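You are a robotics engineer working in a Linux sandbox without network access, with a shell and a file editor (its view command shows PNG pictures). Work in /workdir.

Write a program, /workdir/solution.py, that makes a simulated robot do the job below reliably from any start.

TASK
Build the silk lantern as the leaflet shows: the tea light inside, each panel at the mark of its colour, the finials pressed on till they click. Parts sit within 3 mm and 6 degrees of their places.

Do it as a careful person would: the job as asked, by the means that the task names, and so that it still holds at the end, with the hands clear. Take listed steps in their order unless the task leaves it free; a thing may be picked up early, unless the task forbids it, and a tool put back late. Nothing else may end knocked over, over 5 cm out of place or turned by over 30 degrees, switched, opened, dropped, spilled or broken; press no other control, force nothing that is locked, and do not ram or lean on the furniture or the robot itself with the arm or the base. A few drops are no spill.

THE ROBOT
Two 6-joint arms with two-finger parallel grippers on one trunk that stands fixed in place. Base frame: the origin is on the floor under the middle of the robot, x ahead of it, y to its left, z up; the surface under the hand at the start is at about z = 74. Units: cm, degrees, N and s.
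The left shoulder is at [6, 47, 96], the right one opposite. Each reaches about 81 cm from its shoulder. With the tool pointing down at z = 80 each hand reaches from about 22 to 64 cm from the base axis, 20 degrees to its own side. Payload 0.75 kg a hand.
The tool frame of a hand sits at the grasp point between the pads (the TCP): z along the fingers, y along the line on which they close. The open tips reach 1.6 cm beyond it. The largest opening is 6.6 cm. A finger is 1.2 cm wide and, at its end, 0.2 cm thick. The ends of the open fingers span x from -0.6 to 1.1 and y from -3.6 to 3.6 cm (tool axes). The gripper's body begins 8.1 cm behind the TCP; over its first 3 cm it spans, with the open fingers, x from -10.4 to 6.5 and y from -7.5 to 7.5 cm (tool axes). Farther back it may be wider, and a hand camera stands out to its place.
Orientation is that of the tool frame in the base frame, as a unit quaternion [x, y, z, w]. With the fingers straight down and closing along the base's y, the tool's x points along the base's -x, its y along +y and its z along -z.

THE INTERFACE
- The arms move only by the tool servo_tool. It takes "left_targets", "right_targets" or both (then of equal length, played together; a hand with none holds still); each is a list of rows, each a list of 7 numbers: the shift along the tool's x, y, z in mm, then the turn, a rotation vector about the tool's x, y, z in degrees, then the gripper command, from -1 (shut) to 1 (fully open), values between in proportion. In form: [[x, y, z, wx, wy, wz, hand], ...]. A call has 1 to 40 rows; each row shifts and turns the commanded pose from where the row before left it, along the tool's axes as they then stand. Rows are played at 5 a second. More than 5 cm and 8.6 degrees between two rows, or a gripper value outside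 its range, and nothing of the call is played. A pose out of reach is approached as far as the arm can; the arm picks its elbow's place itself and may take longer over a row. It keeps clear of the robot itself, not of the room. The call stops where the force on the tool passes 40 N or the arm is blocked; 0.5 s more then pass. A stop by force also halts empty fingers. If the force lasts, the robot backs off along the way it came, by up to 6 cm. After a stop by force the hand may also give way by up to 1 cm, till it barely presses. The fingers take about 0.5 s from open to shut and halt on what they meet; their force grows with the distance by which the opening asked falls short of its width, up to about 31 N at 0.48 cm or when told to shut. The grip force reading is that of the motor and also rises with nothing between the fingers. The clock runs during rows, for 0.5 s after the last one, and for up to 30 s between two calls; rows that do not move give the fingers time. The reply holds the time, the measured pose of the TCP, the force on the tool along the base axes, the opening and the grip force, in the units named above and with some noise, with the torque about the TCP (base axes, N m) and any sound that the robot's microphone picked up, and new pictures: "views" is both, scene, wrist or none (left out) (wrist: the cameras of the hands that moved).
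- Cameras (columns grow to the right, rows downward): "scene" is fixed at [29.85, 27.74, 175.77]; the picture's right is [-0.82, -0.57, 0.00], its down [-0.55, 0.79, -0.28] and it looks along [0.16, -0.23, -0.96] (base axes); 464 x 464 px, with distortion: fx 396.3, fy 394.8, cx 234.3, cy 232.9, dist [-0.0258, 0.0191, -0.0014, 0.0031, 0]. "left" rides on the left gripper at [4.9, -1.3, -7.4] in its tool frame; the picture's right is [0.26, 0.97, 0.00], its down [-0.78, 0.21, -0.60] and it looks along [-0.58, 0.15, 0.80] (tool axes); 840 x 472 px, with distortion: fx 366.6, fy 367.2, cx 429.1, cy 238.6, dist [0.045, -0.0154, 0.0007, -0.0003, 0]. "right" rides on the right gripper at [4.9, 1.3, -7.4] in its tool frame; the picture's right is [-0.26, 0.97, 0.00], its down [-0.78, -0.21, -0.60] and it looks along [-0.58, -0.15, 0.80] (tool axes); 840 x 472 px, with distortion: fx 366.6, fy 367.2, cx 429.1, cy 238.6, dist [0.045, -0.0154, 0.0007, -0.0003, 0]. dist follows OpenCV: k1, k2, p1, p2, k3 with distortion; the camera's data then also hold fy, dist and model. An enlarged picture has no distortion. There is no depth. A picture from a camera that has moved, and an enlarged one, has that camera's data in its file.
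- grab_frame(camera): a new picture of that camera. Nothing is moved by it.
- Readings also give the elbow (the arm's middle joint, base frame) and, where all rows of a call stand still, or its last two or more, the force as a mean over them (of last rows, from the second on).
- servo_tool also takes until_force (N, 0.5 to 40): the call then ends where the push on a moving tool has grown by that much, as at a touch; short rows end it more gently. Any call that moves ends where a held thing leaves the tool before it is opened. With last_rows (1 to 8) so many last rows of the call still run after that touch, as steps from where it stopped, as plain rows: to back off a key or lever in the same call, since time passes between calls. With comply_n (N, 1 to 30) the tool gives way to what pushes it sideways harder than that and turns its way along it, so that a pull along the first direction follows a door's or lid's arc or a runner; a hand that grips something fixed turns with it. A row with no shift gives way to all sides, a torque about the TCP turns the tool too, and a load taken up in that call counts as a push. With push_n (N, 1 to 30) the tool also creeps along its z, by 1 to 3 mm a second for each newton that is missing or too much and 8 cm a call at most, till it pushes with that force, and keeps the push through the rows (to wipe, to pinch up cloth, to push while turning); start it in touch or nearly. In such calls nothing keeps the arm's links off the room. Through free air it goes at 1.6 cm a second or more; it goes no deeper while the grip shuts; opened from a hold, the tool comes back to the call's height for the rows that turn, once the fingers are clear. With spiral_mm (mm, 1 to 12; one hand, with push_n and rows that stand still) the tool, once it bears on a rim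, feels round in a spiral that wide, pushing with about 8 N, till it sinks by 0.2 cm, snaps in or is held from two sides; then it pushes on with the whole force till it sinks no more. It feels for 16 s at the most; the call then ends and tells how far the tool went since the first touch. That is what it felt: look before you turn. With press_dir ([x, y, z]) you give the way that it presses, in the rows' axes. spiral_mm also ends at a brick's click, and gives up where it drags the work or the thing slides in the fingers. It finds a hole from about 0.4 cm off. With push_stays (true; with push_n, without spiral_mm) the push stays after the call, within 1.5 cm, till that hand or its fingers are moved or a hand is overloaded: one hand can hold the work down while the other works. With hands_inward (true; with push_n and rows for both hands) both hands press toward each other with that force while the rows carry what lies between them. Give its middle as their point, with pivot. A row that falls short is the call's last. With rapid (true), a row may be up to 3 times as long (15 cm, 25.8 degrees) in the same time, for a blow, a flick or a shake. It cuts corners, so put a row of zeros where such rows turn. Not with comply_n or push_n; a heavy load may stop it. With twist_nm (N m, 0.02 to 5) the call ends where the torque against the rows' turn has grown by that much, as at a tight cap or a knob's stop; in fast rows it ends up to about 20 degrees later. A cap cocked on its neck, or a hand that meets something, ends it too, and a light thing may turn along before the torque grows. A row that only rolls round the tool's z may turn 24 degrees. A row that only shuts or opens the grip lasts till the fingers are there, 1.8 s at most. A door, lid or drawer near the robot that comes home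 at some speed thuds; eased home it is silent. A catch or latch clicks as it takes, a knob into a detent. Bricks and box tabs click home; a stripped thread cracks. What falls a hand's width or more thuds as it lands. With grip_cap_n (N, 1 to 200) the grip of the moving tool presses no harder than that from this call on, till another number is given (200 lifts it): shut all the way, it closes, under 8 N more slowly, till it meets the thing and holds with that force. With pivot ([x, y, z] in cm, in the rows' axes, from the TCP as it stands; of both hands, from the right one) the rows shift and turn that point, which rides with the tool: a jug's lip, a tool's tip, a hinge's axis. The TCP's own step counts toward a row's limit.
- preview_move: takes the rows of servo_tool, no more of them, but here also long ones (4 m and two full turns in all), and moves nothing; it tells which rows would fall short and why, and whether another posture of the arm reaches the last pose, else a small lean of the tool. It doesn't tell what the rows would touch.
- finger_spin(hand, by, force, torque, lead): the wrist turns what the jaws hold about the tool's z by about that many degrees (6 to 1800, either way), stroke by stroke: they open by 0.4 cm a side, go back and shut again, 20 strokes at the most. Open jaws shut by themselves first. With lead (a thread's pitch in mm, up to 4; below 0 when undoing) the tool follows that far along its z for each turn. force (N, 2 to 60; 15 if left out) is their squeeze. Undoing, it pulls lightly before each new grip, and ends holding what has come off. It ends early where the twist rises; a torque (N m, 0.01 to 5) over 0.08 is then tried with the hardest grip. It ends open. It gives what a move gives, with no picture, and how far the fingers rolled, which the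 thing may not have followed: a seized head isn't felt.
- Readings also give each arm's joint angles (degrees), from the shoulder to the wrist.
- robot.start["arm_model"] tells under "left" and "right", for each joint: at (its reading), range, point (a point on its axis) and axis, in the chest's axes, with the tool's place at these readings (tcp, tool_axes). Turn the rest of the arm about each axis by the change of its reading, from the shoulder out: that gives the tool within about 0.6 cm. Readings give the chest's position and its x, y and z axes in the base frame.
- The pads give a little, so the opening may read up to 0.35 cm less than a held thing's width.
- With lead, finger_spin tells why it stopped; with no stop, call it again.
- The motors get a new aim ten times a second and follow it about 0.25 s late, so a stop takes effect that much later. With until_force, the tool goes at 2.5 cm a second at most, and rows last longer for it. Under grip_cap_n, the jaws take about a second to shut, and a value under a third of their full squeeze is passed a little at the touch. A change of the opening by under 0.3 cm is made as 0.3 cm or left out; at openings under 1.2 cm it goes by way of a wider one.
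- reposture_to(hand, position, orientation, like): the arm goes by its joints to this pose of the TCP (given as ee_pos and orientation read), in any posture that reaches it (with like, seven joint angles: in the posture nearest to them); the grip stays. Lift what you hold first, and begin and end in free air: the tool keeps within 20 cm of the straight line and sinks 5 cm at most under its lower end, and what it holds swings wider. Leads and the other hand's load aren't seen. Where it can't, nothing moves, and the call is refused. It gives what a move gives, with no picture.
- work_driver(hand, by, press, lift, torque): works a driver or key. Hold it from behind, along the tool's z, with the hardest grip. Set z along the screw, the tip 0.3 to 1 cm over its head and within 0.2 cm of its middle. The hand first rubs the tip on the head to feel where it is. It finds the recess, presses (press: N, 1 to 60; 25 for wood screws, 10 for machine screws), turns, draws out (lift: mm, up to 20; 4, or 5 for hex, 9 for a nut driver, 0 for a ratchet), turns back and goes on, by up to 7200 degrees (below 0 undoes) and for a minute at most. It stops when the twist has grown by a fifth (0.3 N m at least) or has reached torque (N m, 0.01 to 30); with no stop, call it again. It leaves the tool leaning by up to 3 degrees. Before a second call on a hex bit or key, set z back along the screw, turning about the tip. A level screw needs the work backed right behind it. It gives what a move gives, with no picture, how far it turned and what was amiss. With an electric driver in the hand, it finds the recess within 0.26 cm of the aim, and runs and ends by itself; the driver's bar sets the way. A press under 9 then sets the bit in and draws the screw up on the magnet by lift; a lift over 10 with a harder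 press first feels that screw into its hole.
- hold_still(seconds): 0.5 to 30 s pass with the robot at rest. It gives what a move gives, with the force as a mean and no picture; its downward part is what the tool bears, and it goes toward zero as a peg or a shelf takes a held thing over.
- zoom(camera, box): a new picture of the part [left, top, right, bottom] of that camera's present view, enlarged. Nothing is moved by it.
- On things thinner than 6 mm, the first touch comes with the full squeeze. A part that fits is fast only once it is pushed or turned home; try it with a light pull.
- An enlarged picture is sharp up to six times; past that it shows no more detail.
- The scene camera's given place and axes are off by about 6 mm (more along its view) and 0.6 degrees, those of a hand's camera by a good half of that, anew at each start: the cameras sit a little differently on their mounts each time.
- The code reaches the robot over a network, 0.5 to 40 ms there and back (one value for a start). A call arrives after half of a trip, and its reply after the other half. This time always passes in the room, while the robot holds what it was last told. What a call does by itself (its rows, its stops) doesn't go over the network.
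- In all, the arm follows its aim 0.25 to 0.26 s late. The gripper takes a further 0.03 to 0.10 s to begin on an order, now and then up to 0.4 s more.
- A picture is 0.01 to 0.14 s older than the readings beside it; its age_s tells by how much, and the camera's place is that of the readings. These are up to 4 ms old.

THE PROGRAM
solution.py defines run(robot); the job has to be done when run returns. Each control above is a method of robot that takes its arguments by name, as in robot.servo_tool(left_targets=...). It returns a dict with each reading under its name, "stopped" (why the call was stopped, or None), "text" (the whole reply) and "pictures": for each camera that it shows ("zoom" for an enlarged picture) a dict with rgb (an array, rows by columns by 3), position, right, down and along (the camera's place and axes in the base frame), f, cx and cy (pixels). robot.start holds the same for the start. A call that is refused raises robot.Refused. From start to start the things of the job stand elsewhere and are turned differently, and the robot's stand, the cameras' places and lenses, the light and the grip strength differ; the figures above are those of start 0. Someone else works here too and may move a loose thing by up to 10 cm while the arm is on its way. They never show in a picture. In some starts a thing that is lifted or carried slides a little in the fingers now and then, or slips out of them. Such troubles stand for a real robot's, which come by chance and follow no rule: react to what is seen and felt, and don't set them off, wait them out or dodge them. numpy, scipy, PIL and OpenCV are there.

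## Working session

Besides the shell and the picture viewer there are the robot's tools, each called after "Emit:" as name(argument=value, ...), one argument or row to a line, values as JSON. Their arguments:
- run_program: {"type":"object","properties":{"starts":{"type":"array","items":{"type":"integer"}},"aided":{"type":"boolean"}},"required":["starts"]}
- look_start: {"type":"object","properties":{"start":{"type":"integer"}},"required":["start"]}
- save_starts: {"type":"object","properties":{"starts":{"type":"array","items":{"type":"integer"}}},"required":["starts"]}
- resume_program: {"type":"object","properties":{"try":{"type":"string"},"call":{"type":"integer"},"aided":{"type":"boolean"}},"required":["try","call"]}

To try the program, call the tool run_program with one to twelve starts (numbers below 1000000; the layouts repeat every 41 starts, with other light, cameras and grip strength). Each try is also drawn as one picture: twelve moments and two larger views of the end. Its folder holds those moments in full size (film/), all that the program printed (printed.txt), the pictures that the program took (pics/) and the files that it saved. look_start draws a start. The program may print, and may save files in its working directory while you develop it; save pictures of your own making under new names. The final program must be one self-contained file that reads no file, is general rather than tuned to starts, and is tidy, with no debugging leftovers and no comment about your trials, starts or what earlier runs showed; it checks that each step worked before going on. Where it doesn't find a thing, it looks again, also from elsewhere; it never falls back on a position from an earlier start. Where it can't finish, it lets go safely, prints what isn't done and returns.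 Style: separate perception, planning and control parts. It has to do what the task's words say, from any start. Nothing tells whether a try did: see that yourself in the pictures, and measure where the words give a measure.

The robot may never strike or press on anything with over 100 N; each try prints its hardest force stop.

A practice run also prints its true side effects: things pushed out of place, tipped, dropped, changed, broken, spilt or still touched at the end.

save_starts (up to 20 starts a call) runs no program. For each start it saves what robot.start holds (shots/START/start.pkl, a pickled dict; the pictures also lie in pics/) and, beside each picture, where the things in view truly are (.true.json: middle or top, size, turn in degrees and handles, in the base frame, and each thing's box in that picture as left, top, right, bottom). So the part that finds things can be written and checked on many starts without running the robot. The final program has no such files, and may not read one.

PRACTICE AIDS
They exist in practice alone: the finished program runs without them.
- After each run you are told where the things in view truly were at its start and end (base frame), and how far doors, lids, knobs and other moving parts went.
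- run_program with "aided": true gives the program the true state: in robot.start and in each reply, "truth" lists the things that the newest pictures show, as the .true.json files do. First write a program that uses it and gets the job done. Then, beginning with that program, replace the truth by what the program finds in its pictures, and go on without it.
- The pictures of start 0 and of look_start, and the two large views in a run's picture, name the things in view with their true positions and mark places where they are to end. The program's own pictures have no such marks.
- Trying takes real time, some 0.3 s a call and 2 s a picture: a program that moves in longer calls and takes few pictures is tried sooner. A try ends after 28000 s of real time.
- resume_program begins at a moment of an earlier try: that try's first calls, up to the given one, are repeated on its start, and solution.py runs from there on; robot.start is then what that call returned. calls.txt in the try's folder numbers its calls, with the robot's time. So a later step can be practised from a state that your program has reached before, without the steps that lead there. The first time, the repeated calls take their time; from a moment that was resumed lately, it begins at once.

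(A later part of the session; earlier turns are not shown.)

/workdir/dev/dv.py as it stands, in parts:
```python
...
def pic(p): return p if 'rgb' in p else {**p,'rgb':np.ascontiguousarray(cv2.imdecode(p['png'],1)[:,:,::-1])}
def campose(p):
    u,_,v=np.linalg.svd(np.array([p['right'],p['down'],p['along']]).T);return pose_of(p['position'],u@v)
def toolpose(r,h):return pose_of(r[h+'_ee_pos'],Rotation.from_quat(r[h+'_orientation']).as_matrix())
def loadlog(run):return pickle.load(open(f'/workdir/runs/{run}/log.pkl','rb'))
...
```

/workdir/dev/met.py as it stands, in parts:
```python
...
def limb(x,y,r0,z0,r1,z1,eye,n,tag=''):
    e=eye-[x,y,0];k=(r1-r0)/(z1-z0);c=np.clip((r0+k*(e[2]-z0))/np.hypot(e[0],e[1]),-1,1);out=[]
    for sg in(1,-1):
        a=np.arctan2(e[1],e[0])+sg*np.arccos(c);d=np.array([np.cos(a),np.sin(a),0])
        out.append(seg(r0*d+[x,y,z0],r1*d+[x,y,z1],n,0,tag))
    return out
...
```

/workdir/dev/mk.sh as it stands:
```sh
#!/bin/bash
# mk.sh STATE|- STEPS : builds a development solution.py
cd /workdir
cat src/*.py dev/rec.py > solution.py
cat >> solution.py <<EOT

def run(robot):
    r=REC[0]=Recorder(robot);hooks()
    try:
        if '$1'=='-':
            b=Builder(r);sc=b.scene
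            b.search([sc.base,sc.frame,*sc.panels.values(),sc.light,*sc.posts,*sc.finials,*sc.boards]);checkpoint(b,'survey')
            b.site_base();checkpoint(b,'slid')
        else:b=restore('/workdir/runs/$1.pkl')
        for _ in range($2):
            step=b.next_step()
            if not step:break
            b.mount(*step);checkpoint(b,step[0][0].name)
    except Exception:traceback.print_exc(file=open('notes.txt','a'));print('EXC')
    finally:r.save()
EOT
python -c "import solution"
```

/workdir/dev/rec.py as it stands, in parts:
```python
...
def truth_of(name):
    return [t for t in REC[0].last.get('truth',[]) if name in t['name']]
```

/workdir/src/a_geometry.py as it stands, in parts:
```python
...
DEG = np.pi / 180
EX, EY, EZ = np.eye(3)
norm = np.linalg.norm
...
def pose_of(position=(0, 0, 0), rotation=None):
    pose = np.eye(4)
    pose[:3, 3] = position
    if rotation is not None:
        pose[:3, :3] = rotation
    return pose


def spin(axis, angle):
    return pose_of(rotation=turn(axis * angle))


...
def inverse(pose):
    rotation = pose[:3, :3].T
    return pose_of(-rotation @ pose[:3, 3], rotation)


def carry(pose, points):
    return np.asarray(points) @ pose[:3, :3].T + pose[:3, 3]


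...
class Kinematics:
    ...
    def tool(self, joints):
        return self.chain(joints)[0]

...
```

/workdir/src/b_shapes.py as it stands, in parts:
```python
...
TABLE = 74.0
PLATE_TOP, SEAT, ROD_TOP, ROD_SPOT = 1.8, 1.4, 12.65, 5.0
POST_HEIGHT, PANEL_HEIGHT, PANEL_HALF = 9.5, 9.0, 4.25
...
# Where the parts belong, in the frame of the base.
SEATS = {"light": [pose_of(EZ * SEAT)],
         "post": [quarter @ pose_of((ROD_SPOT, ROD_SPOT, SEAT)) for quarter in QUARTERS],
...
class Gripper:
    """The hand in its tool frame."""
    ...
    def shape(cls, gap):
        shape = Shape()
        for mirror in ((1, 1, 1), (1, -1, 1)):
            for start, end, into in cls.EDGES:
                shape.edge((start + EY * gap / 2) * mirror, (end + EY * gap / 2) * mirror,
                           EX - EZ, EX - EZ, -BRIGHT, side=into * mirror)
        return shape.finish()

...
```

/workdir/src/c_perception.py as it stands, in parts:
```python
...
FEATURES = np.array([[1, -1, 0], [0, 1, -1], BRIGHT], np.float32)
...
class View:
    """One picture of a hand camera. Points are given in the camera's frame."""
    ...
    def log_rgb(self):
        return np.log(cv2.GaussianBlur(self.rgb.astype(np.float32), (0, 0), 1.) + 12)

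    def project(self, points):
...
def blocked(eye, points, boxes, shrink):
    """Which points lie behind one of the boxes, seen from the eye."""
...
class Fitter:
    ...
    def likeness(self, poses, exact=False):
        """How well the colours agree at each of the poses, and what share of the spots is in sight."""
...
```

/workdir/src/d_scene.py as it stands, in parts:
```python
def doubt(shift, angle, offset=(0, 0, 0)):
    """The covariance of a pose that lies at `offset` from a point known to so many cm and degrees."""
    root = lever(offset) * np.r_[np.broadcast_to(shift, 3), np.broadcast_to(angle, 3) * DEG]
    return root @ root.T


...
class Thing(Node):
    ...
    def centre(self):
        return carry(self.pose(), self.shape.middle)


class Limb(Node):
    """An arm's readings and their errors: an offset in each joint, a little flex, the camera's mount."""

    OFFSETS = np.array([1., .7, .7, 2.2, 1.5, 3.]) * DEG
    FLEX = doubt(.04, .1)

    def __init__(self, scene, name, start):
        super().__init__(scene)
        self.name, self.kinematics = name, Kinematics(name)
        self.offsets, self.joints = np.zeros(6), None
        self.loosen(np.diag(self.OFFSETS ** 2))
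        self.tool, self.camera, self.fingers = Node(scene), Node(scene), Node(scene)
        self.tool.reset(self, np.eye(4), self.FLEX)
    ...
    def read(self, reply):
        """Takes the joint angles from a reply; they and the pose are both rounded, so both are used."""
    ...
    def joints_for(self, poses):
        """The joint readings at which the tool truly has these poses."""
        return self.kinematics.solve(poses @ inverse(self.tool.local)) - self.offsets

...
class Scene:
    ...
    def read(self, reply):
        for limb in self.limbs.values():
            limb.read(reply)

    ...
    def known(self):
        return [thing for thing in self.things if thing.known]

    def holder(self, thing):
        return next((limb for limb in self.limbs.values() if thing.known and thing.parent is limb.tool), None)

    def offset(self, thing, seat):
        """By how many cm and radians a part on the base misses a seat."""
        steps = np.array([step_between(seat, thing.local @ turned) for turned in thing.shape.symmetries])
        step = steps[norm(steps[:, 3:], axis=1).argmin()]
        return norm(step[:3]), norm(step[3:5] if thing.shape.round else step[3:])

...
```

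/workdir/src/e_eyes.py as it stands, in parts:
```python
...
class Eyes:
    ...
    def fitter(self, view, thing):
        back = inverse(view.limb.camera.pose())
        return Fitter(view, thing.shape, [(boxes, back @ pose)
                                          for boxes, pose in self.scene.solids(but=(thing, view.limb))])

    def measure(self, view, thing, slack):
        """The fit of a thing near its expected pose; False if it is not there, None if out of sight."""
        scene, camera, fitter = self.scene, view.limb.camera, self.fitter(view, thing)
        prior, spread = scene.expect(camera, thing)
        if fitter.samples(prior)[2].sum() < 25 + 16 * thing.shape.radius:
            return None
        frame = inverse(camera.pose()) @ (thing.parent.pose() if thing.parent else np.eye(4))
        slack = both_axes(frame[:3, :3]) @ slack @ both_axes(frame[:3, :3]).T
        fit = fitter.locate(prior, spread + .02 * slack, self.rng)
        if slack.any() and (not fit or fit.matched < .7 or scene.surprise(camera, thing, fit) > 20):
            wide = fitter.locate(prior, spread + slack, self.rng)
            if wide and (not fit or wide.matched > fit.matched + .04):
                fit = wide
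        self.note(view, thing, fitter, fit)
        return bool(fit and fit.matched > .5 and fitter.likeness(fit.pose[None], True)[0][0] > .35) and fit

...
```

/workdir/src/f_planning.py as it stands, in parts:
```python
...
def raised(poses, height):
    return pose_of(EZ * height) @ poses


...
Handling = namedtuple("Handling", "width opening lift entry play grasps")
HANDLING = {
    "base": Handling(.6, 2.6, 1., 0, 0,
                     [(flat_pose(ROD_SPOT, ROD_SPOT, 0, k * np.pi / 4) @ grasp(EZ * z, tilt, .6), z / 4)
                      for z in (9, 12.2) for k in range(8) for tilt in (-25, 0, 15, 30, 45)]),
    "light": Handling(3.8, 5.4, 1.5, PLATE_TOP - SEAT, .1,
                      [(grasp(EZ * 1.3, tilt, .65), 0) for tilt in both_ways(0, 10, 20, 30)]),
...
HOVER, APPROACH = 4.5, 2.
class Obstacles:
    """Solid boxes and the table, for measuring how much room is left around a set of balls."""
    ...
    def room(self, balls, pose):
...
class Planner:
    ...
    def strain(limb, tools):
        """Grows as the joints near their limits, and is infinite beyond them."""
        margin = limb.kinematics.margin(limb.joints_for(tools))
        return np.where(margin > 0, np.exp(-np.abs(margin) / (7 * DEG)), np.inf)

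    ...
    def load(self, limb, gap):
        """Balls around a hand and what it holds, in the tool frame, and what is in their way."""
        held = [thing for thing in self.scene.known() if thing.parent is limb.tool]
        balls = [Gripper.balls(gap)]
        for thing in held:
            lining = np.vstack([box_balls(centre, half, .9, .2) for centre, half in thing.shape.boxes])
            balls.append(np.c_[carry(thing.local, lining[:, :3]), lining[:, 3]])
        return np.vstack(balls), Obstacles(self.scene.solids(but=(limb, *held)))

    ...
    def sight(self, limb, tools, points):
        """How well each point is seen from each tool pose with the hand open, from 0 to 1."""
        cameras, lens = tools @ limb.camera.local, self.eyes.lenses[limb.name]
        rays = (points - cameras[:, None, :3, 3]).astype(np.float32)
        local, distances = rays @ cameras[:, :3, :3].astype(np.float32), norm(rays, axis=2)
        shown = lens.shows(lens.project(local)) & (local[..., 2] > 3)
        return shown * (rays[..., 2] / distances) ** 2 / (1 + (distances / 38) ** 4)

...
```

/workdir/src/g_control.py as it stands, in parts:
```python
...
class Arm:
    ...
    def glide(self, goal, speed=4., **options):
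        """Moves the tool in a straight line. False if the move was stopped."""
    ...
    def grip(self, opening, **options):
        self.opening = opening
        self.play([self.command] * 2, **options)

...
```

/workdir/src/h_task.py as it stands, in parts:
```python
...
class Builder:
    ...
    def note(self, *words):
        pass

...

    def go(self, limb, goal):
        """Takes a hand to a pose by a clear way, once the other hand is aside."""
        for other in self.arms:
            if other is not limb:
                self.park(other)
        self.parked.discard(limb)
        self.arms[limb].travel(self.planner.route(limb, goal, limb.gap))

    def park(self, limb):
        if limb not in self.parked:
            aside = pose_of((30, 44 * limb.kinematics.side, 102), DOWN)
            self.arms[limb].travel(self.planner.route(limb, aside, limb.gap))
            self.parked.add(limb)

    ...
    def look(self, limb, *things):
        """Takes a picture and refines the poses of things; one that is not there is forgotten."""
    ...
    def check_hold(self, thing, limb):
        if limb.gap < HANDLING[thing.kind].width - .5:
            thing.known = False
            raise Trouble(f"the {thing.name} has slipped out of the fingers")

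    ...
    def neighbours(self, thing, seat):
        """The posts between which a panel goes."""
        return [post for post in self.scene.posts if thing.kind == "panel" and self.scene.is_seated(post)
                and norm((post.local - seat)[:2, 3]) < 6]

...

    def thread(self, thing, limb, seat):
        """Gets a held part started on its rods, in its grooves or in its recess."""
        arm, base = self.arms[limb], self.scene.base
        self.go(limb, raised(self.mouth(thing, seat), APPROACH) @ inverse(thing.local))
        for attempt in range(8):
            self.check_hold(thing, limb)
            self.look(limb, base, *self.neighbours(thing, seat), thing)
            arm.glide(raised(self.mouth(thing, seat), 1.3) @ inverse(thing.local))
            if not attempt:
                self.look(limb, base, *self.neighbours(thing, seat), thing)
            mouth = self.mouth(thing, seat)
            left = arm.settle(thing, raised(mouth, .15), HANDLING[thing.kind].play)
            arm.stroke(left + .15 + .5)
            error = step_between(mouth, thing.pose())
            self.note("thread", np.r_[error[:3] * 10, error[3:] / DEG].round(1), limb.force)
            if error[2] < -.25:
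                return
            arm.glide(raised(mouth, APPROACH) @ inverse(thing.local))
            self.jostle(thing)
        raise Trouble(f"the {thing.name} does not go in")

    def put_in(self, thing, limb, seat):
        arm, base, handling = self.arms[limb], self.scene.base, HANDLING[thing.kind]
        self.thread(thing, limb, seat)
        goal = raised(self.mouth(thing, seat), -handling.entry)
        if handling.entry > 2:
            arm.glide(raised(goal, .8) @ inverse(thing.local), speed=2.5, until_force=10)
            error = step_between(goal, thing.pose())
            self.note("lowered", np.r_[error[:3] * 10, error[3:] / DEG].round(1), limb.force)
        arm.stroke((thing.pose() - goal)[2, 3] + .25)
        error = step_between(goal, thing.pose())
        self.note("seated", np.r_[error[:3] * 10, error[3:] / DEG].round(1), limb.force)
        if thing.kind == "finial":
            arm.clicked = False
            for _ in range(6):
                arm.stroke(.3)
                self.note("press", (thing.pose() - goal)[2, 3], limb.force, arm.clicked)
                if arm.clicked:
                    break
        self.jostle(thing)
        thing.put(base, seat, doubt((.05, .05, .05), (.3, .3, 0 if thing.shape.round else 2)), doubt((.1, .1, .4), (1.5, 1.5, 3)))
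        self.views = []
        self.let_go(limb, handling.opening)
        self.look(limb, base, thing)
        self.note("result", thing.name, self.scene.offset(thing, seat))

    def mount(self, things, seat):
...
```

```bash
cd /workdir; cut -c1-200 runs/014_start0/notes.txt; cat > dev/sh.py <<'EOF'
import sys,glob,cv2,numpy as np
# sh.py run cols scale n1 n2 ... : contact sheet of fit pictures
run,cols,scale=sys.argv[1],int(sys.argv[2]),float(sys.argv[3]);fs=sorted(glob.glob(f'/workdir/runs/{run}/fit_*.jpg'))
if len(sys.argv)>4:
    want=[]
    for a in sys.argv[4:]:
        lo,_,hi=a.partition('-');want+=[f for f in fs if int(lo)<=int(f[-8:-4])<=int(hi or lo)]
    fs=want
ims=[]
for f in fs:
    im=cv2.imread(f);cv2.putText(im,f[-8:-4],(4,460),0,.8,(255,255,0),2);ims.append(im)
ims+=[ims[0]*0]*(-len(ims)%cols);im=np.vstack([np.hstack(ims[i:i+cols]) for i in range(0,len(ims),cols)])
cv2.imwrite('/workdir/tmp/a.png',cv2.resize(im,None,fx=scale,fy=scale,interpolation=cv2.INTER_AREA if scale<1 else cv2.INTER_CUBIC))
EOF
python dev/sh.py 014_start0 3 .75
```

```text
47 t146.3 PLAN tea light [31.11 17.34 75.36] left tilt -0.0 [0.3 0.  2.3] 0 0.53
50 t156.5   fit tea light m 0.94 seen 474 like 0.93 sur 3 [ 0.7 -0.5  0.9  0.  -0.1  0. ]
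50 t156.5 drift [ 0.01 -0.03  0.05] [-0.  -0.1 -0. ]
52 t158.9   fit tea light m 0.93 seen 549 like 0.93 sur 1 [ 0.  -0.1  0.1  0.1  0.2  0. ]
52 t158.9 drift [ 0.01 -0.03  0.06] [ 0.  0. -0.]
53 t160.4 close [-2.2  1.9 -8.9  0.4  0.5  0.3]
54 t161.4 close [-1.3  1.2 -1.4  0.1  0.  -0. ]
55 t162.3 close [-0.6 -0.1 -0.1 -0.4 -0.  -0. ]
56 t163.9 gap 3.6
56 t163.9 held [-0.2 -0.3 -0.2  0.1 -0.5 -0.1]
60 t175.8   fit base m 0.88 seen 2518 like 0.74 sur 1 [-0.1  0.2  0.  -0.  -0.1 -0. ]
60 t175.8   fit tea light m 0.81 seen 402 like 0.63 sur 0 [ 0.4  0.2  0.3 -0.1 -0.1 -0.2]
62 t178.3   fit base m 0.87 seen 2620 like 0.76 sur 1 [ 0.  -0.1  0.1 -0.   0.1  0. ]
62 t178.3   fit tea light m 0.88 seen 402 like 0.62 sur 0 [ 0.   0.   0.   0.2  0.1 -0.1]
62 t178.3 settle [  0.6  -0.7 -11.2  -0.2  -0.3   0.1] [1 1 1 1 0 0]
63 t179.8 settle [ 0.4 -0.9 -7.2  0.  -0.1  0. ] [0 1 1 1 0 0]
64 t181.7 thread [-0.7  0.2 -5.2 -0.1  0.1  0. ] [ 0.5 -1.9  1.9]
65 t182.4 seated [-0.8  0.3 -1.7 -0.1  0.1  0. ] [ 0.7 -1.1  7.1]
68 t185.9   fit base m 0.86 seen 2707 like 0.79 sur 0 [ 0.2 -0.1 -0.1  0.  -0.  -0. ]
68 t185.9   fit tea light m 0.92 seen 343 like 0.91 sur 12 [-0.7  0.4 -1.9 -0.1 -0.3  0. ]
68 t185.9 result tea light (np.float64(0.14843002047831091), np.float64(0.0044903149440292745))
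68 t185.9 CHECKPOINT tea light
68 t185.9 PLAN post [ 50.35 -24.28  79.43] right tilt 30.0 [0.63 0.   8.7 ] 0 3.09
73 t205.2   fit post m 0.85 seen 757 like 0.63 sur 6 [-1.2  0.2 -1.3 -0.3  0.2  0.1]
73 t205.2 drift [ 0.01  0.03 -0.04] [0. 0. 0.]
75 t207.8   fit post m 0.75 seen 666 like 0.63 sur 4 [-0.2 -0.2 -0.  -0.1 -0.1  0. ]
75 t207.8 drift [-0.01  0.02 -0.04] [-0.   0.   0.1]
76 t209.4 close [ 0.4  1.4 -6.8  0.   0.4  0.1]
77 t210.4 close [ 0.6  0.5  0.7  0.   0.3 -0. ]
78 t211.5 gap 2.11
78 t211.5 held [ 0.9  0.3 -0.8  0.4 -0.  -0.1]
82 t229.1   fit base m 0.83 seen 1122 like 0.33 sur 33 [-0.7  3.9  2.4  0.5  0.1 -0.1]
82 t229.1   fit post m 0.77 seen 496 like 0.60 sur 3 [ 0.5 -1.5 -1.5 -1.2 -0.4  0.2]
Traceback (most recent call last):
  File "solution.py", line 2038, in run
    b.mount(*step);checkpoint(b,step[0][0].name)
    ~~~~~~~^^^^^^^
  File "solution.py", line 1947, in mount
    return self.put_in(thing, leg.limb, inverse(scene.base.pose()) @ leg.target)
           ~~~~~~~~~~~^^^^^^^^^^^^^^^^^^^^^^^^^^^^^^^^^^^^^^^^^^^^^^^^^^^^^^^^^^
  File "solution.py", line 1906, in put_in
    self.thread(thing, limb, seat)
    ~~~~~~~~~~~^^^^^^^^^^^^^^^^^^^
  File "solution.py", line 1889, in thread
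    self.look(limb, base, *self.neighbours(thing, seat), thing)
    ~~~~~~~~~^^^^^^^^^^^^^^^^^^^^^^^^^^^^^^^^^^^^^^^^^^^^^^^^^^
  File "solution.py", line 1736, in look
    raise Trouble(f"the {thing.name} is not where it was")
<run_path>.Trouble: the base is not where it was
```

View /workdir/tmp/a.png

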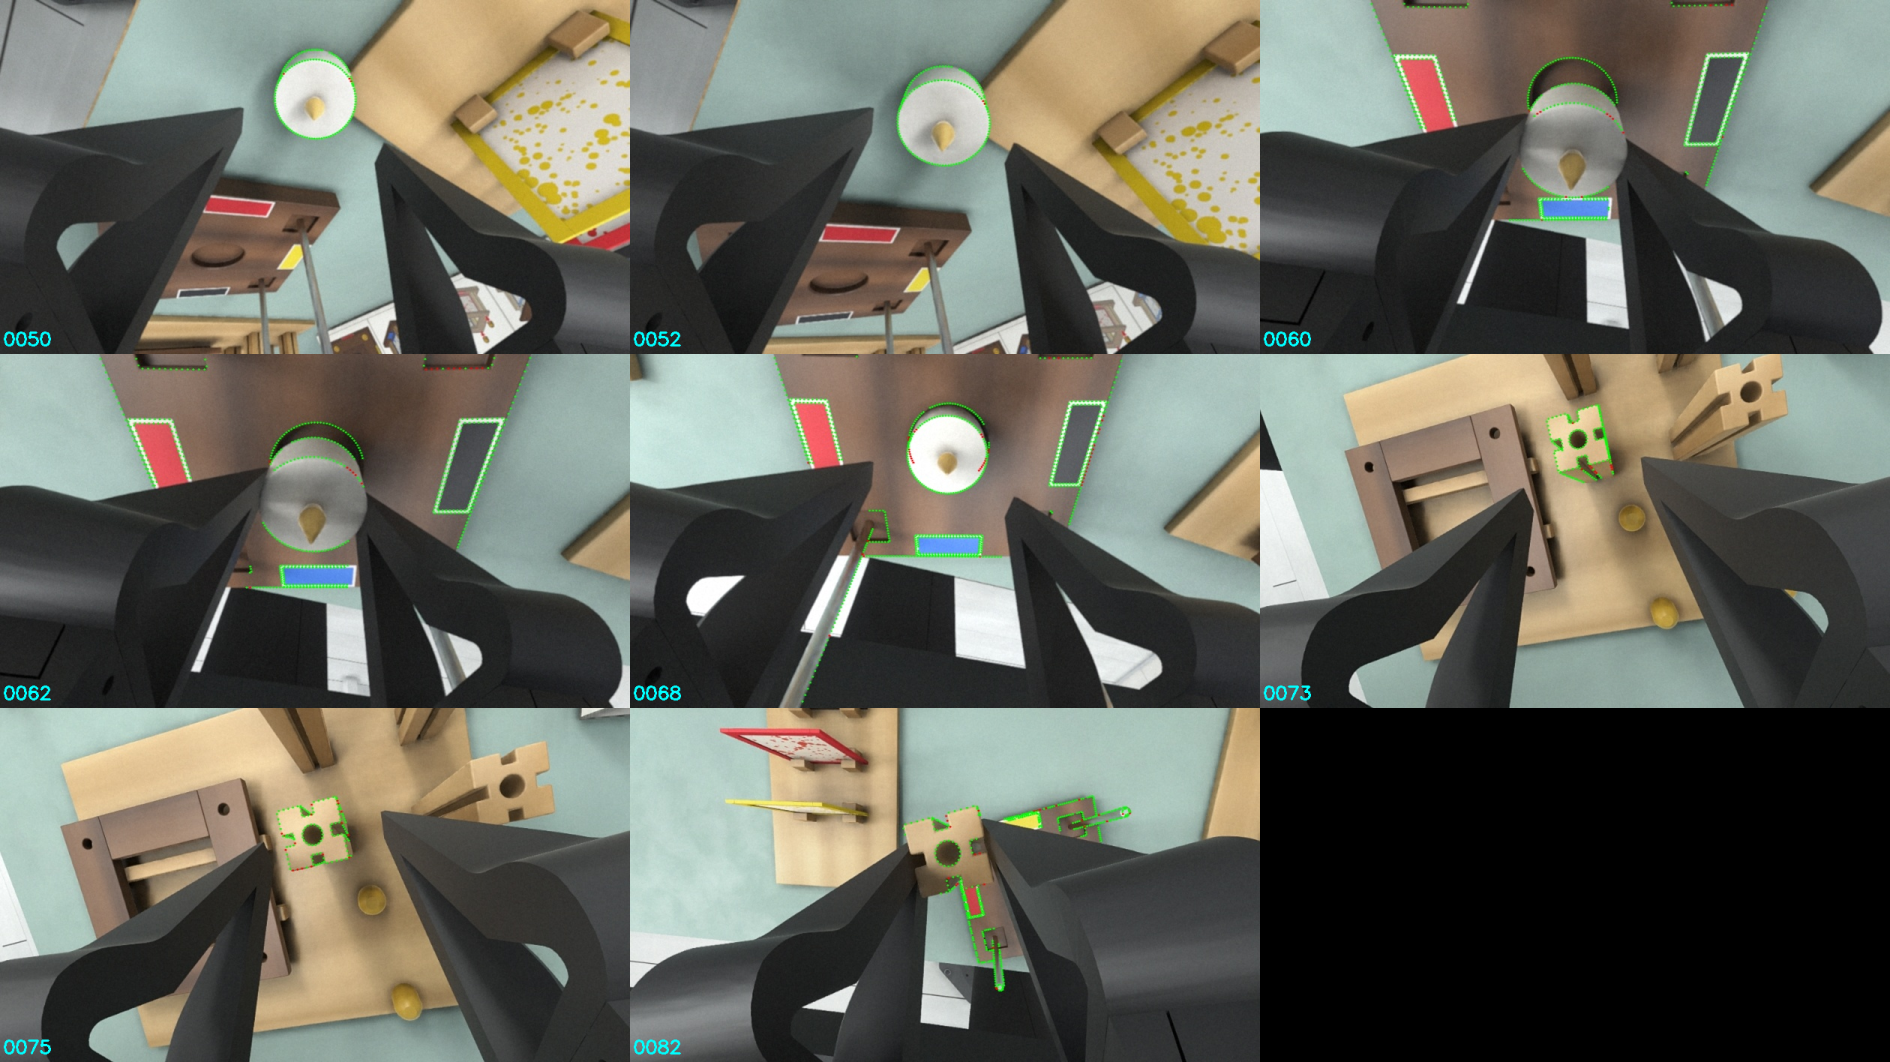

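```bash
cd /workdir; python - <<'EOF'
p='src/f_planning.py';s=open(p).read()
s+='''
    def outlook(self, limb, worker, tools, points):
        """A pose from which one hand watches some points while the other works at them, or None."""
        lens, middle = self.eyes.lenses[limb.name], points.mean(axis=0)
        home = np.arctan2(*(limb.kinematics.shoulder - middle)[1::-1])
        aim = spin(EX, np.arctan2(100 - lens.centre[1], lens.focal[1]))
        cameras = np.array([
            pose_of(middle) @ spin(EZ, home + bearing * DEG) @ spin(EY, -rise * DEG) @ pose_of(EX * distance)
            @ spin(EY, -np.pi / 2) for bearing in range(-90, 91, 18) for rise in (25, 38, 50) for distance in (19, 24, 30)])
        rolls = np.array([spin(EZ, k * np.pi / 6) @ aim for k in range(12)])
        stands = np.concatenate([[limb.tool.pose()], (cameras[:, None] @ rolls).reshape(-1, 4, 4) @ inverse(limb.camera.local)])
        stands = stands[(self.strain(limb, stands) < .6) & ((stands[:, 1, 3] - middle[1]) * limb.kinematics.side > 7)]
        eyes = (stands @ limb.camera.local)[:, :3, 3]
        rays, own = middle - eyes, middle - (tools[0] @ worker.camera.local)[:3, 3]
        worth = norm(np.cross(rays, own), axis=1) / norm(own) / norm(rays, axis=1) ** 1.6
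        travel = np.abs(limb.joints_for(stands) - limb.joints).max(axis=1)
        worth *= (self.sight(limb, stands, points) > 0).mean(axis=1) ** 2 / (1 + .1 * travel + .5 * (travel > 1e-3))
        solids = self.scene.solids(but=(limb, worker, *self.scene.held(worker)))
        solids += [(Gripper.boxes(worker.gap), tool) for tool in tools]
        obstacles, balls = Obstacles(solids), Gripper.balls(Gripper.OPEN)
        for k in np.argsort(-worth)[:200]:
            hidden = np.any([blocked(carry(inverse(pose), eyes[k]), carry(inverse(pose), points), boxes, 0)
                             for boxes, pose in solids], axis=0)
            if hidden.mean() < .3 and obstacles.room(balls, stands[k]) > 2.5:
                return stands[k]
        return None
'''
s=s.replace("held = [thing for thing in self.scene.known() if thing.parent is limb.tool]\n        balls = [Gripper.balls(gap)]","held, balls = self.scene.held(limb), [Gripper.balls(gap)]")
s=s.replace("Handling(3.8, 5.4, 1.5, PLATE_TOP - SEAT,","Handling(3.8, 5.4, 1.5, PLATE_TOP - RECESS,")
open(p,'w').write(s)
p='src/b_shapes.py';s=open(p).read()
s=s.replace("PLATE_TOP, SEAT, ROD_TOP, ROD_SPOT = 1.8, 1.4, 12.65, 5.0","PLATE_TOP, RECESS, SEAT, ROD_TOP, ROD_SPOT = 1.8, 1.2, 1.4, 12.65, 5.0").replace('"light": [pose_of(EZ * SEAT)]','"light": [pose_of(EZ * RECESS)]')
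open(p,'w').write(s)
p='src/d_scene.py';s=open(p).read()
s=s.replace('''    def holder(self''','''    def held(self, limb):
        return [thing for thing in self.known() if thing.parent is limb.tool]

    def holder(self''')
s=s.replace("FLEX = doubt(.04, .1)","FLEX = doubt(.08, .2)")
open(p,'w').write(s)
p='src/e_eyes.py';s=open(p).read()
s=s.replace("return bool(fit and fit.matched > .5 and fitter.likeness(fit.pose[None], True)[0][0] > .35) and fit",
 "return bool(fit and fit.matched + min(fitter.likeness(fit.pose[None], True)[0][0] - .5, 0) > .5) and fit")
open(p,'w').write(s)
p='src/h_task.py';s=open(p).read()
s=s.replace('''        for other in self.arms:
            if other is not limb:
                self.park(other)
        self.parked.discard(limb)
''','''        other = self.other(limb)
        if not watched:
            self.park(other)
        self.parked.discard(limb)
''').replace("def go(self, limb, goal):","def go(self, limb, goal, watched=False):")
s=s.replace('''    def go(self''','''    def other(self, limb):
        return next(each for each in self.arms if each is not limb)

    def apart(self, limb, goal):
        """Whether the other hand is well off to its own side of a pose."""
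        return (goal - self.other(limb).tool.pose())[1, 3] * limb.kinematics.side > 22

    def go(self''')
s=s.replace("        if not watched:\n","        if not (watched or self.apart(limb, goal)):\n")
s=s.replace('''        self.go(limb, raised(self.mouth(thing, seat), APPROACH) @ inverse(thing.local))
        for attempt in range(8):
            self.check_hold(thing, limb)
            self.look(limb, base, *self.neighbours(thing, seat), thing)
            arm.glide(raised(self.mouth(thing, seat), 1.3) @ inverse(thing.local))
            if not attempt:
                self.look(limb, base, *self.neighbours(thing, seat), thing)
            mouth = self.mouth(thing, seat)
''','''        watchers = self.post_watch(thing, limb, seat)
        self.go(limb, raised(self.mouth(thing, seat), APPROACH) @ inverse(thing.local), watched=True)
        for attempt in range(8):
            self.check_hold(thing, limb)
            if not attempt:
                self.look(limb, base, *self.neighbours(thing, seat), thing)
            arm.glide(raised(self.mouth(thing, seat), 1.3) @ inverse(thing.local))
            for watcher in (*watchers, limb):
                self.look(watcher, base, *self.neighbours(thing, seat), thing)
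            mouth = self.mouth(thing, seat)
''')
s=s.replace('''    def thread(self''','''    def post_watch(self, thing, limb, seat):
        """Sets the free hand where its camera sees a part go in, if that is of use and can be done."""
        watcher, mouth = self.other(limb), self.mouth(thing, seat)
        tools = [raised(mouth, height) @ inverse(thing.local) for height in (0, 5, -HANDLING[thing.kind].entry)]
        rim = thing.shape.point[thing.shape.point[:, 2] < 2.5]
        stand = None if thing.kind == "light" else self.planner.outlook(
            watcher, limb, tools, carry(raised(mouth, 1.), rim[::len(rim) // 20]))
        if stand is None:
            self.park(watcher)
            return []
        self.note("watch", stand[:3, 3], stand[:3, 2])
        if norm(stand - watcher.tool.pose()) > 1e-6:
            self.arms[watcher].grip(Gripper.OPEN)
            self.go(watcher, stand)
        return [watcher]

    def thread(self''')
s=s.replace('''        self.look(limb, base, thing)
        self.note("result"''','''        self.look(limb, base, thing)
        self.note("truth", [(t["centre"], t["yaw"], t["tilt"]) for t in truth_of(thing.name) if norm(t["centre"][:2] - thing.centre()[:2]) < 3])
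        self.note("result"''')
s=s.replace("self.scene.offset(thing, seat))","np.array(self.scene.offset(thing, seat)) / (.1, DEG))")
open(p,'w').write(s)
EOF
dev/mk.sh 013_start0/state_47 6
```

```text
(no output)
```

Emit:
resume_program(
  try="013_start0",
  call=47,
  aided=true,
)

```text
start 0: the program ran to its end; ended at 310 s after 68 calls; force stops 0; side effects: lantern post is still touched; picture: runs/015_start0/film.png
truly, at the start (base frame, cm): lantern base middle [47.6, -0.8, 80.3], turned -178.0 degrees; grooved post middle [50.7, -18.0, 79.5], turned -92.0 degrees; grooved post middle [57.2, -18.2, 79.5], turned -92.0 degrees; grooved post middle [50.5, -24.0, 79.5], turned -92.0 degrees; grooved post middle [57.0, -24.2, 79.5], turned -92.0 degrees; battery tea light middle [30.7, 17.6, 76.4], turned 99.0 degrees; red silk panel middle [45.8, 25.4, 79.3], turned -89.0 degrees; blue silk panel middle [56.8, 25.6, 79.3], turned -89.0 degrees; black silk panel middle [51.3, 25.5, 79.3], turned -89.0 degrees; yellow silk panel middle [40.3, 25.3, 79.3], turned -89.0 degrees; lantern top frame middle [39.1, -25.1, 76.4], turned -92.0 degrees; gold finial middle [52.0, -28.4, 75.8], turned 79.0 degrees; gold finial middle [56.6, -29.9, 75.8], turned 88.0 degrees; gold finial middle [52.6, -35.8, 75.8], turned -164.0 degrees; gold finial middle [60.7, -35.8, 74.9], turned -90.0 degrees; post board middle [45.9, -25.3, 75.2], turned -92.0 degrees
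truly, at the end (base frame, cm): lantern base middle [34.1, 2.2, 80.3], turned -163.0 degrees; grooved post middle [40.3, -1.0, 93.2], turned -163.0 degrees; grooved post middle [57.2, -18.2, 79.5], turned -92.0 degrees; grooved post middle [37.4, 8.4, 80.1], turned -164.0 degrees; grooved post middle [57.0, -24.2, 79.5], turned -92.0 degrees; battery tea light middle [34.1, 2.2, 77.1], turned -15.0 degrees; red silk panel middle [45.8, 25.4, 79.3], turned -89.0 degrees; blue silk panel middle [56.8, 25.6, 79.3], turned -89.0 degrees; black silk panel middle [51.3, 25.5, 79.3], turned -89.0 degrees; yellow silk panel middle [40.3, 25.3, 79.3], turned -89.0 degrees; lantern top frame middle [39.1, -25.1, 76.4], turned -92.0 degrees; gold finial middle [52.0, -28.4, 75.8], turned 79.0 degrees; gold finial middle [56.6, -29.9, 75.8], turned 88.0 degrees; gold finial middle [52.7, -35.8, 75.8], turned -164.0 degrees; gold finial middle [60.7, -35.8, 74.9], turned -90.0 degrees; post board middle [45.9, -25.3, 75.2], turned -92.0 degrees
EXC
calls 115 pictures 16 t 309.8 real 176 s, in calls 163 s
```

```bash
cd /workdir; awk '$1>=68 || $1+0==0' runs/015_start0/notes.txt | cut -c1-160 | grep -v '^  \|Traceback'; python dev/sh.py 015_start0 3 .75 80-200
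```

```text
70 t195.0   fit post m 0.85 seen 765 like 0.62 sur 5 [-1.4  0.5 -1.5 -0.3  0.2  0.1]
70 t195.0 drift [ 0.01  0.02 -0.03] [0. 0. 0.]
72 t197.7   fit post m 0.79 seen 656 like 0.57 sur 2 [-0.  -0.5 -0.2 -0.2 -0.2 -0.2]
72 t197.7 drift [-0.    0.01 -0.03] [-0.  0.  0.]
73 t199.3 close [ 0.2 -1.  -5.5 -0.1  0.   0. ]
74 t200.3 close [ 1.1  1.1  0.1 -0.1 -0.1  0.2]
75 t201.4 gap 2.11
75 t201.4 held [ 1.3  0.9  0.3  0.  -0.2 -0.4]
76 t203.0 watch [46.78 16.38 97.51] [-0.59 -0.48 -0.66]
81 t224.2   fit base m 0.83 seen 1131 like 0.27 sur 16 [-0.1  3.7  2.5  0.5  0.1 -0.2]
81 t224.2   fit post m 0.76 seen 532 like 0.63 sur 2 [-0.2  0.4  0.5  0.1 -0.3  0.2]
83 t226.6   fit base m 0.81 seen 1353 like 0.80 sur 1 [-0.4 -0.7  0.  -0.1 -0.1  0. ]
83 t226.6   fit post m 0.86 seen 1075 like 0.53 sur 8 [-1.1 -0.8  0.6 -0.3 -0.   0.1]
84 t227.9   fit base m 0.81 seen 1095 like 0.30 sur 3 [-0.2  0.   0.4  0.1  0.   0. ]
84 t227.9   fit post m 0.77 seen 516 like 0.59 sur 2 [ 0.4  0.4 -0.3  0.2 -0.3  0.1]
84 t227.9 settle [  0.4  -1.  -10.9   0.1   0.1  -0.3] [0 0 1 0 0 1]
85 t229.2 settle [ -0.6  -1.4 -11.6  -0.2   0.2   0.1] [0 0 1 0 0 1]
86 t230.2 settle [ -1.9  -2.5 -14.   -0.6   0.2   0.1] [0 0 1 0 0 1]
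87 t231.1 settle [ -1.6  -2.8 -10.7  -0.6   0.2  -0. ] [1 0 1 0 0 1]
88 t232.0 settle [ 0.2 -0.6 -7.  -0.3 -0.  -0.2] [1 0 1 0 0 1]
89 t234.0 thread [-0.   1.4 -1.8  0.2 -0.3  0. ] [ 4.7 13.3  2.8]
92 t237.2   fit base m 0.81 seen 1366 like 0.84 sur 1 [ 0.3  0.1 -0.1 -0.   0.   0. ]
92 t237.2   fit post m 0.89 seen 1074 like 0.59 sur 2 [ 0.7  0.  -0.3  0.9 -1.1  0.3]
93 t238.5   fit base m 0.82 seen 1119 like 0.28 sur 4 [-0.5 -0.1  0.7  0.1  0.1 -0. ]
93 t238.5   fit post m 0.73 seen 524 like 0.57 sur 4 [-0.1 -0.2 -0.6 -0.3  0.4  0.1]
93 t238.5 settle [-0.4  0.5 -9.7 -0.   0.1  0. ] [0 0 1 0 0 1]
94 t241.3 thread [-0.  -0.2 -5.2  0.4 -0.2 -0.2] [ 5.8 15.4  0.5]
95 t244.3 STOPPED stopped in row 6 (right hand): the force on the tool changed by as much as was asked; the commanded pose now lies on the row's line, as far al
95 t244.3 TEXT stopped in row 6 (right hand): the force on the tool changed by as much as was asked; the commanded pose now lies on the row's line, as far along
96 t245.1 lowered [-0.9 -0.4 95.4  0.1  0.1 -0.2] [-2.  -3.2  2.3]
98 t256.0 seated [-1.5 -0.3  1.1 -0.2  0.2 -0.4] [-1.5 -1.8  5.9]
101 t259.5   fit base m 0.88 seen 2963 like 0.88 sur 7 [-1.1  0.4  1.4  0.3  0.1 -0.3]
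101 t259.5   fit post m 0.84 seen 579 like 0.78 sur 2 [ 0.2 -0.  -0.7 -0.   0.  -0.6]
101 t259.5 truth [([37.4, 8.4, 80.1], -164.0, 0)]
101 t259.5 result post [0.52 0.62]
101 t259.5 CHECKPOINT post
101 t259.5 PLAN post [ 50.62 -18.19  79.33] right tilt 8.0 [0.4 0.  8.9] 0 0.32
105 t278.4   fit post m 0.77 seen 618 like 0.58 sur 1 [-0.4 -0.5  0.4  0.1 -0.  -0.2]
105 t278.4 drift [-0.   -0.01  0.01] [ 0.   0.  -0.1]
107 t280.9   fit post m 0.74 seen 776 like 0.51 sur 2 [-0.2  0.1  0.7 -0.   0.1  0.2]
107 t280.9 drift [-0.   -0.01  0.03] [ 0.  0. -0.]
108 t282.6 close [ 2.2  2.2 -4.5  0.2 -0.2  0.3]
109 t283.6 close [ 2.3  1.8  1.8  0.4 -0.4 -0. ]
110 t284.7 gap 2.11
110 t284.7 held [ 1.4  0.5 -1.6 -0.2  0.   0.1]
115 t309.8   fit base m 0.79 seen 1508 like 0.19 sur 2 [ 0.2  0.6  0.8  0.2  0.1 -0.2]
115 t309.8   fit post m 0.80 seen 853 like 0.11 sur 2 [ 1.3 -0.8  1.1 -0.8 -0.4 -0.1]
<run_path>.Trouble: the base is not where it was
```

View /workdir/tmp/a.png

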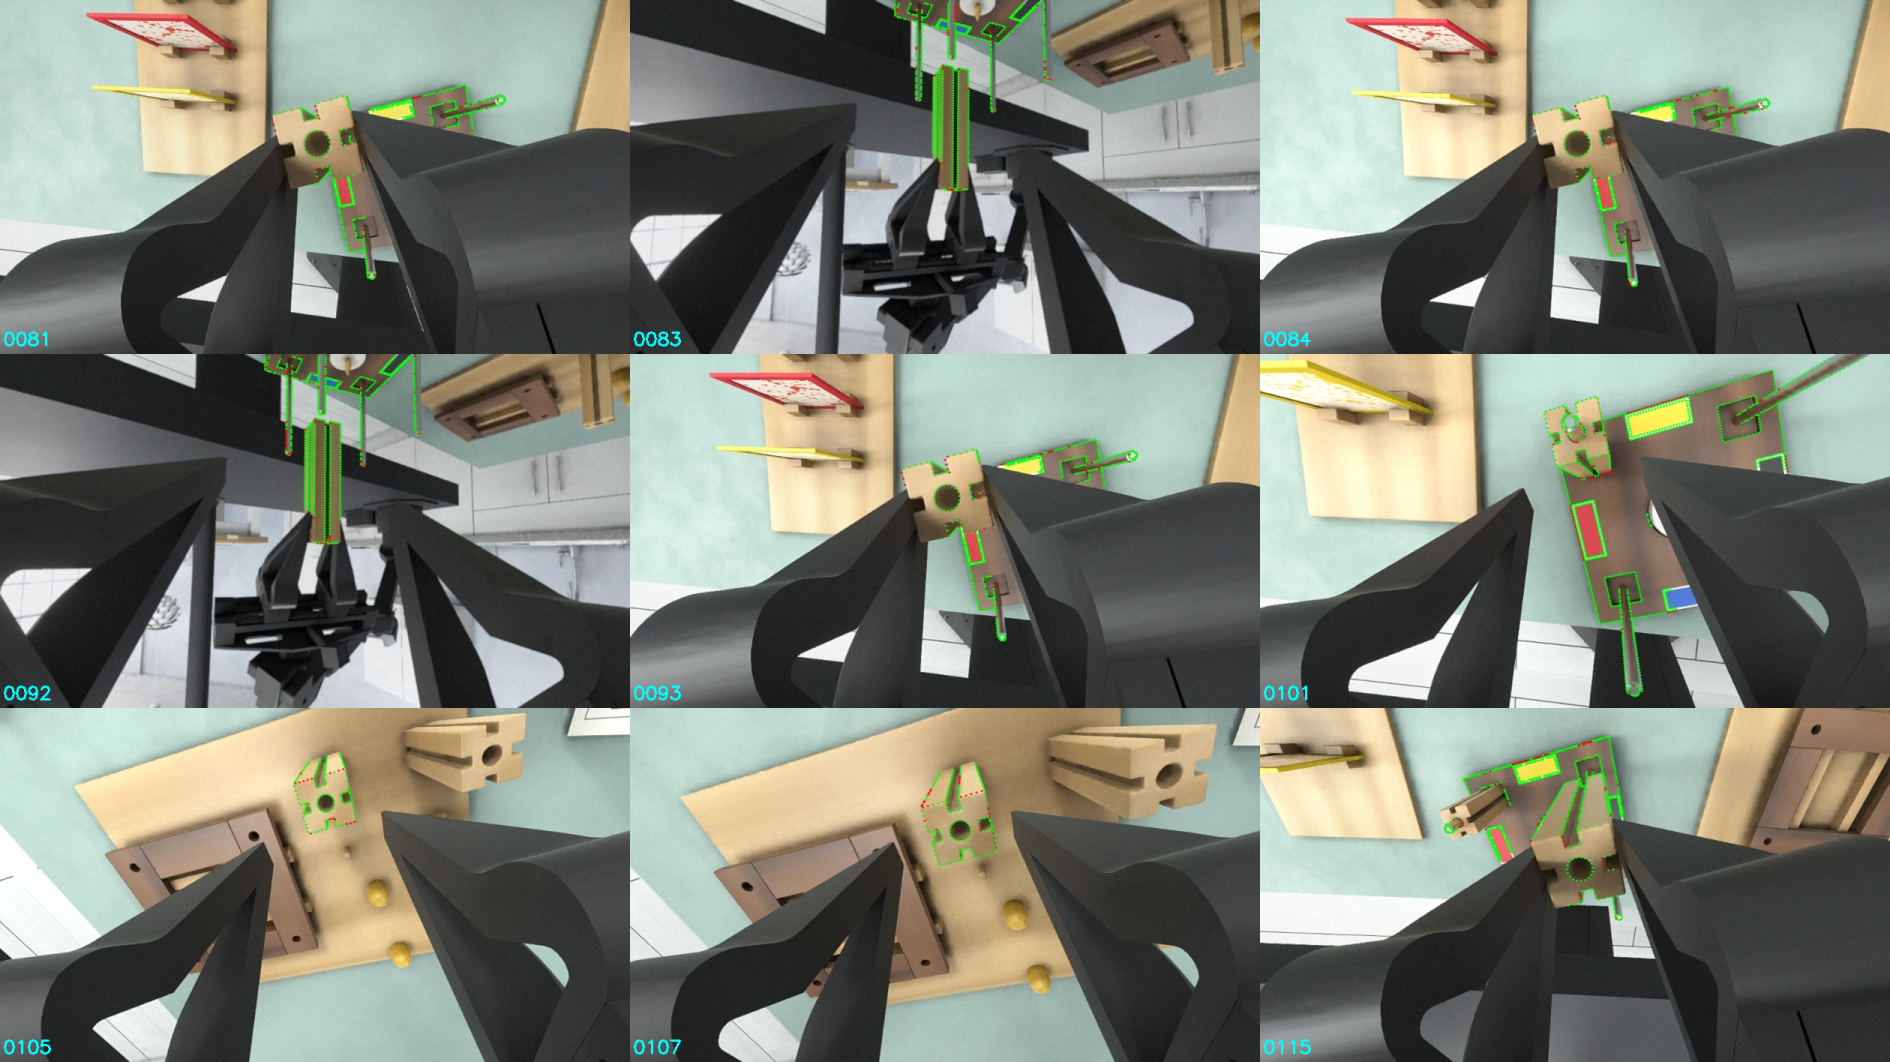

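```bash
cd /workdir; grep STOPPED runs/015_start0/notes.txt; cat > tmp/t16.py <<'EOF'
exec(open('dev/dv.py').read())
for run in sys.argv[1:]:
  for i,(n,k,r) in enumerate(loadlog(run)):
    for h,p in r['pictures'].items():
        if h=='scene':continue
        v=View(pic(p));tool=inverse(campose(p))@toolpose(r,h);gap=r[h+'_finger_gap'];F=cv2.transform(v.log_rgb(),FEATURES)
        fing=np.median(v.read(F,v.project(carry(tool,[(.8, side * (gap / 2 + .3), z) for side in (1, -1) for z in (0, -1, -2)]))),0)
        S=F[::4,::4].reshape(-1,3);t=S[(S[:,0]<fing[0]-.06)&(S[:,0]>fing[0]-.2)&(S[:,2]>fing[2]+.6)]
        print(run,i,h,gap,'finger',fing,'table',np.median(t,0) if len(t)>300 else None,len(t))
EOF
python tmp/t16.py 015_start0 | cut -c11-
```

```text
95 t244.3 STOPPED stopped in row 6 (right hand): the force on the tool changed by as much as was asked; the commanded pose now lies on the row's line, as far along as the tool got
 0 left 6.6 finger [-0.019 -0.014  3.912] table [-0.123  0.031  5.182] 4949
 3 left 5.41 finger [-0.021  0.028  4.351] table [-0.127  0.034  5.22 ] 4904
 5 left 5.41 finger [-0.03   0.029  4.311] table [-0.127  0.034  5.163] 5268
 12 left 3.6 finger [0.003 0.028 3.971] table [-0.124  0.031  5.206] 5984
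 14 left 3.6 finger [0.011 0.037 3.924] table [-0.124  0.031  5.179] 5698
 20 left 5.41 finger [-0.008  0.017  4.045] table [-0.123  0.031  5.284] 6052
 23 right 4.19 finger [0.031 0.069 4.107] table [-0.131  0.042  5.203] 6187
 25 right 4.19 finger [0.032 0.087 4.139] table [-0.13   0.042  5.239] 5421
 34 right 2.11 finger [0.124 0.097 4.013] table [-0.019  0.005  5.058] 2719
 36 left 6.6 finger [-0.026  0.001  3.99 ] table [-0.127  0.031  5.046] 1116
 37 right 2.11 finger [0.126 0.126 4.064] table [-0.02   0.005  5.124] 2905
 45 left 6.6 finger [-0.014  0.004  4.011] table [-0.127  0.031  5.055] 1142
 46 right 2.11 finger [0.101 0.115 4.024] table [-0.023  0.005  5.102] 3127
 54 right 4.22 finger [0.011 0.03  3.984] table [-0.126  0.043  5.357] 6773
 58 right 4.22 finger [0.033 0.083 4.156] table [-0.129  0.042  5.32 ] 6953
 60 right 4.22 finger [0.051 0.101 4.1  ] table [-0.126  0.042  5.318] 6919
 68 right 2.11 finger [0.087 0.127 4.004] table [-0.023  0.004  5.071] 3694
```

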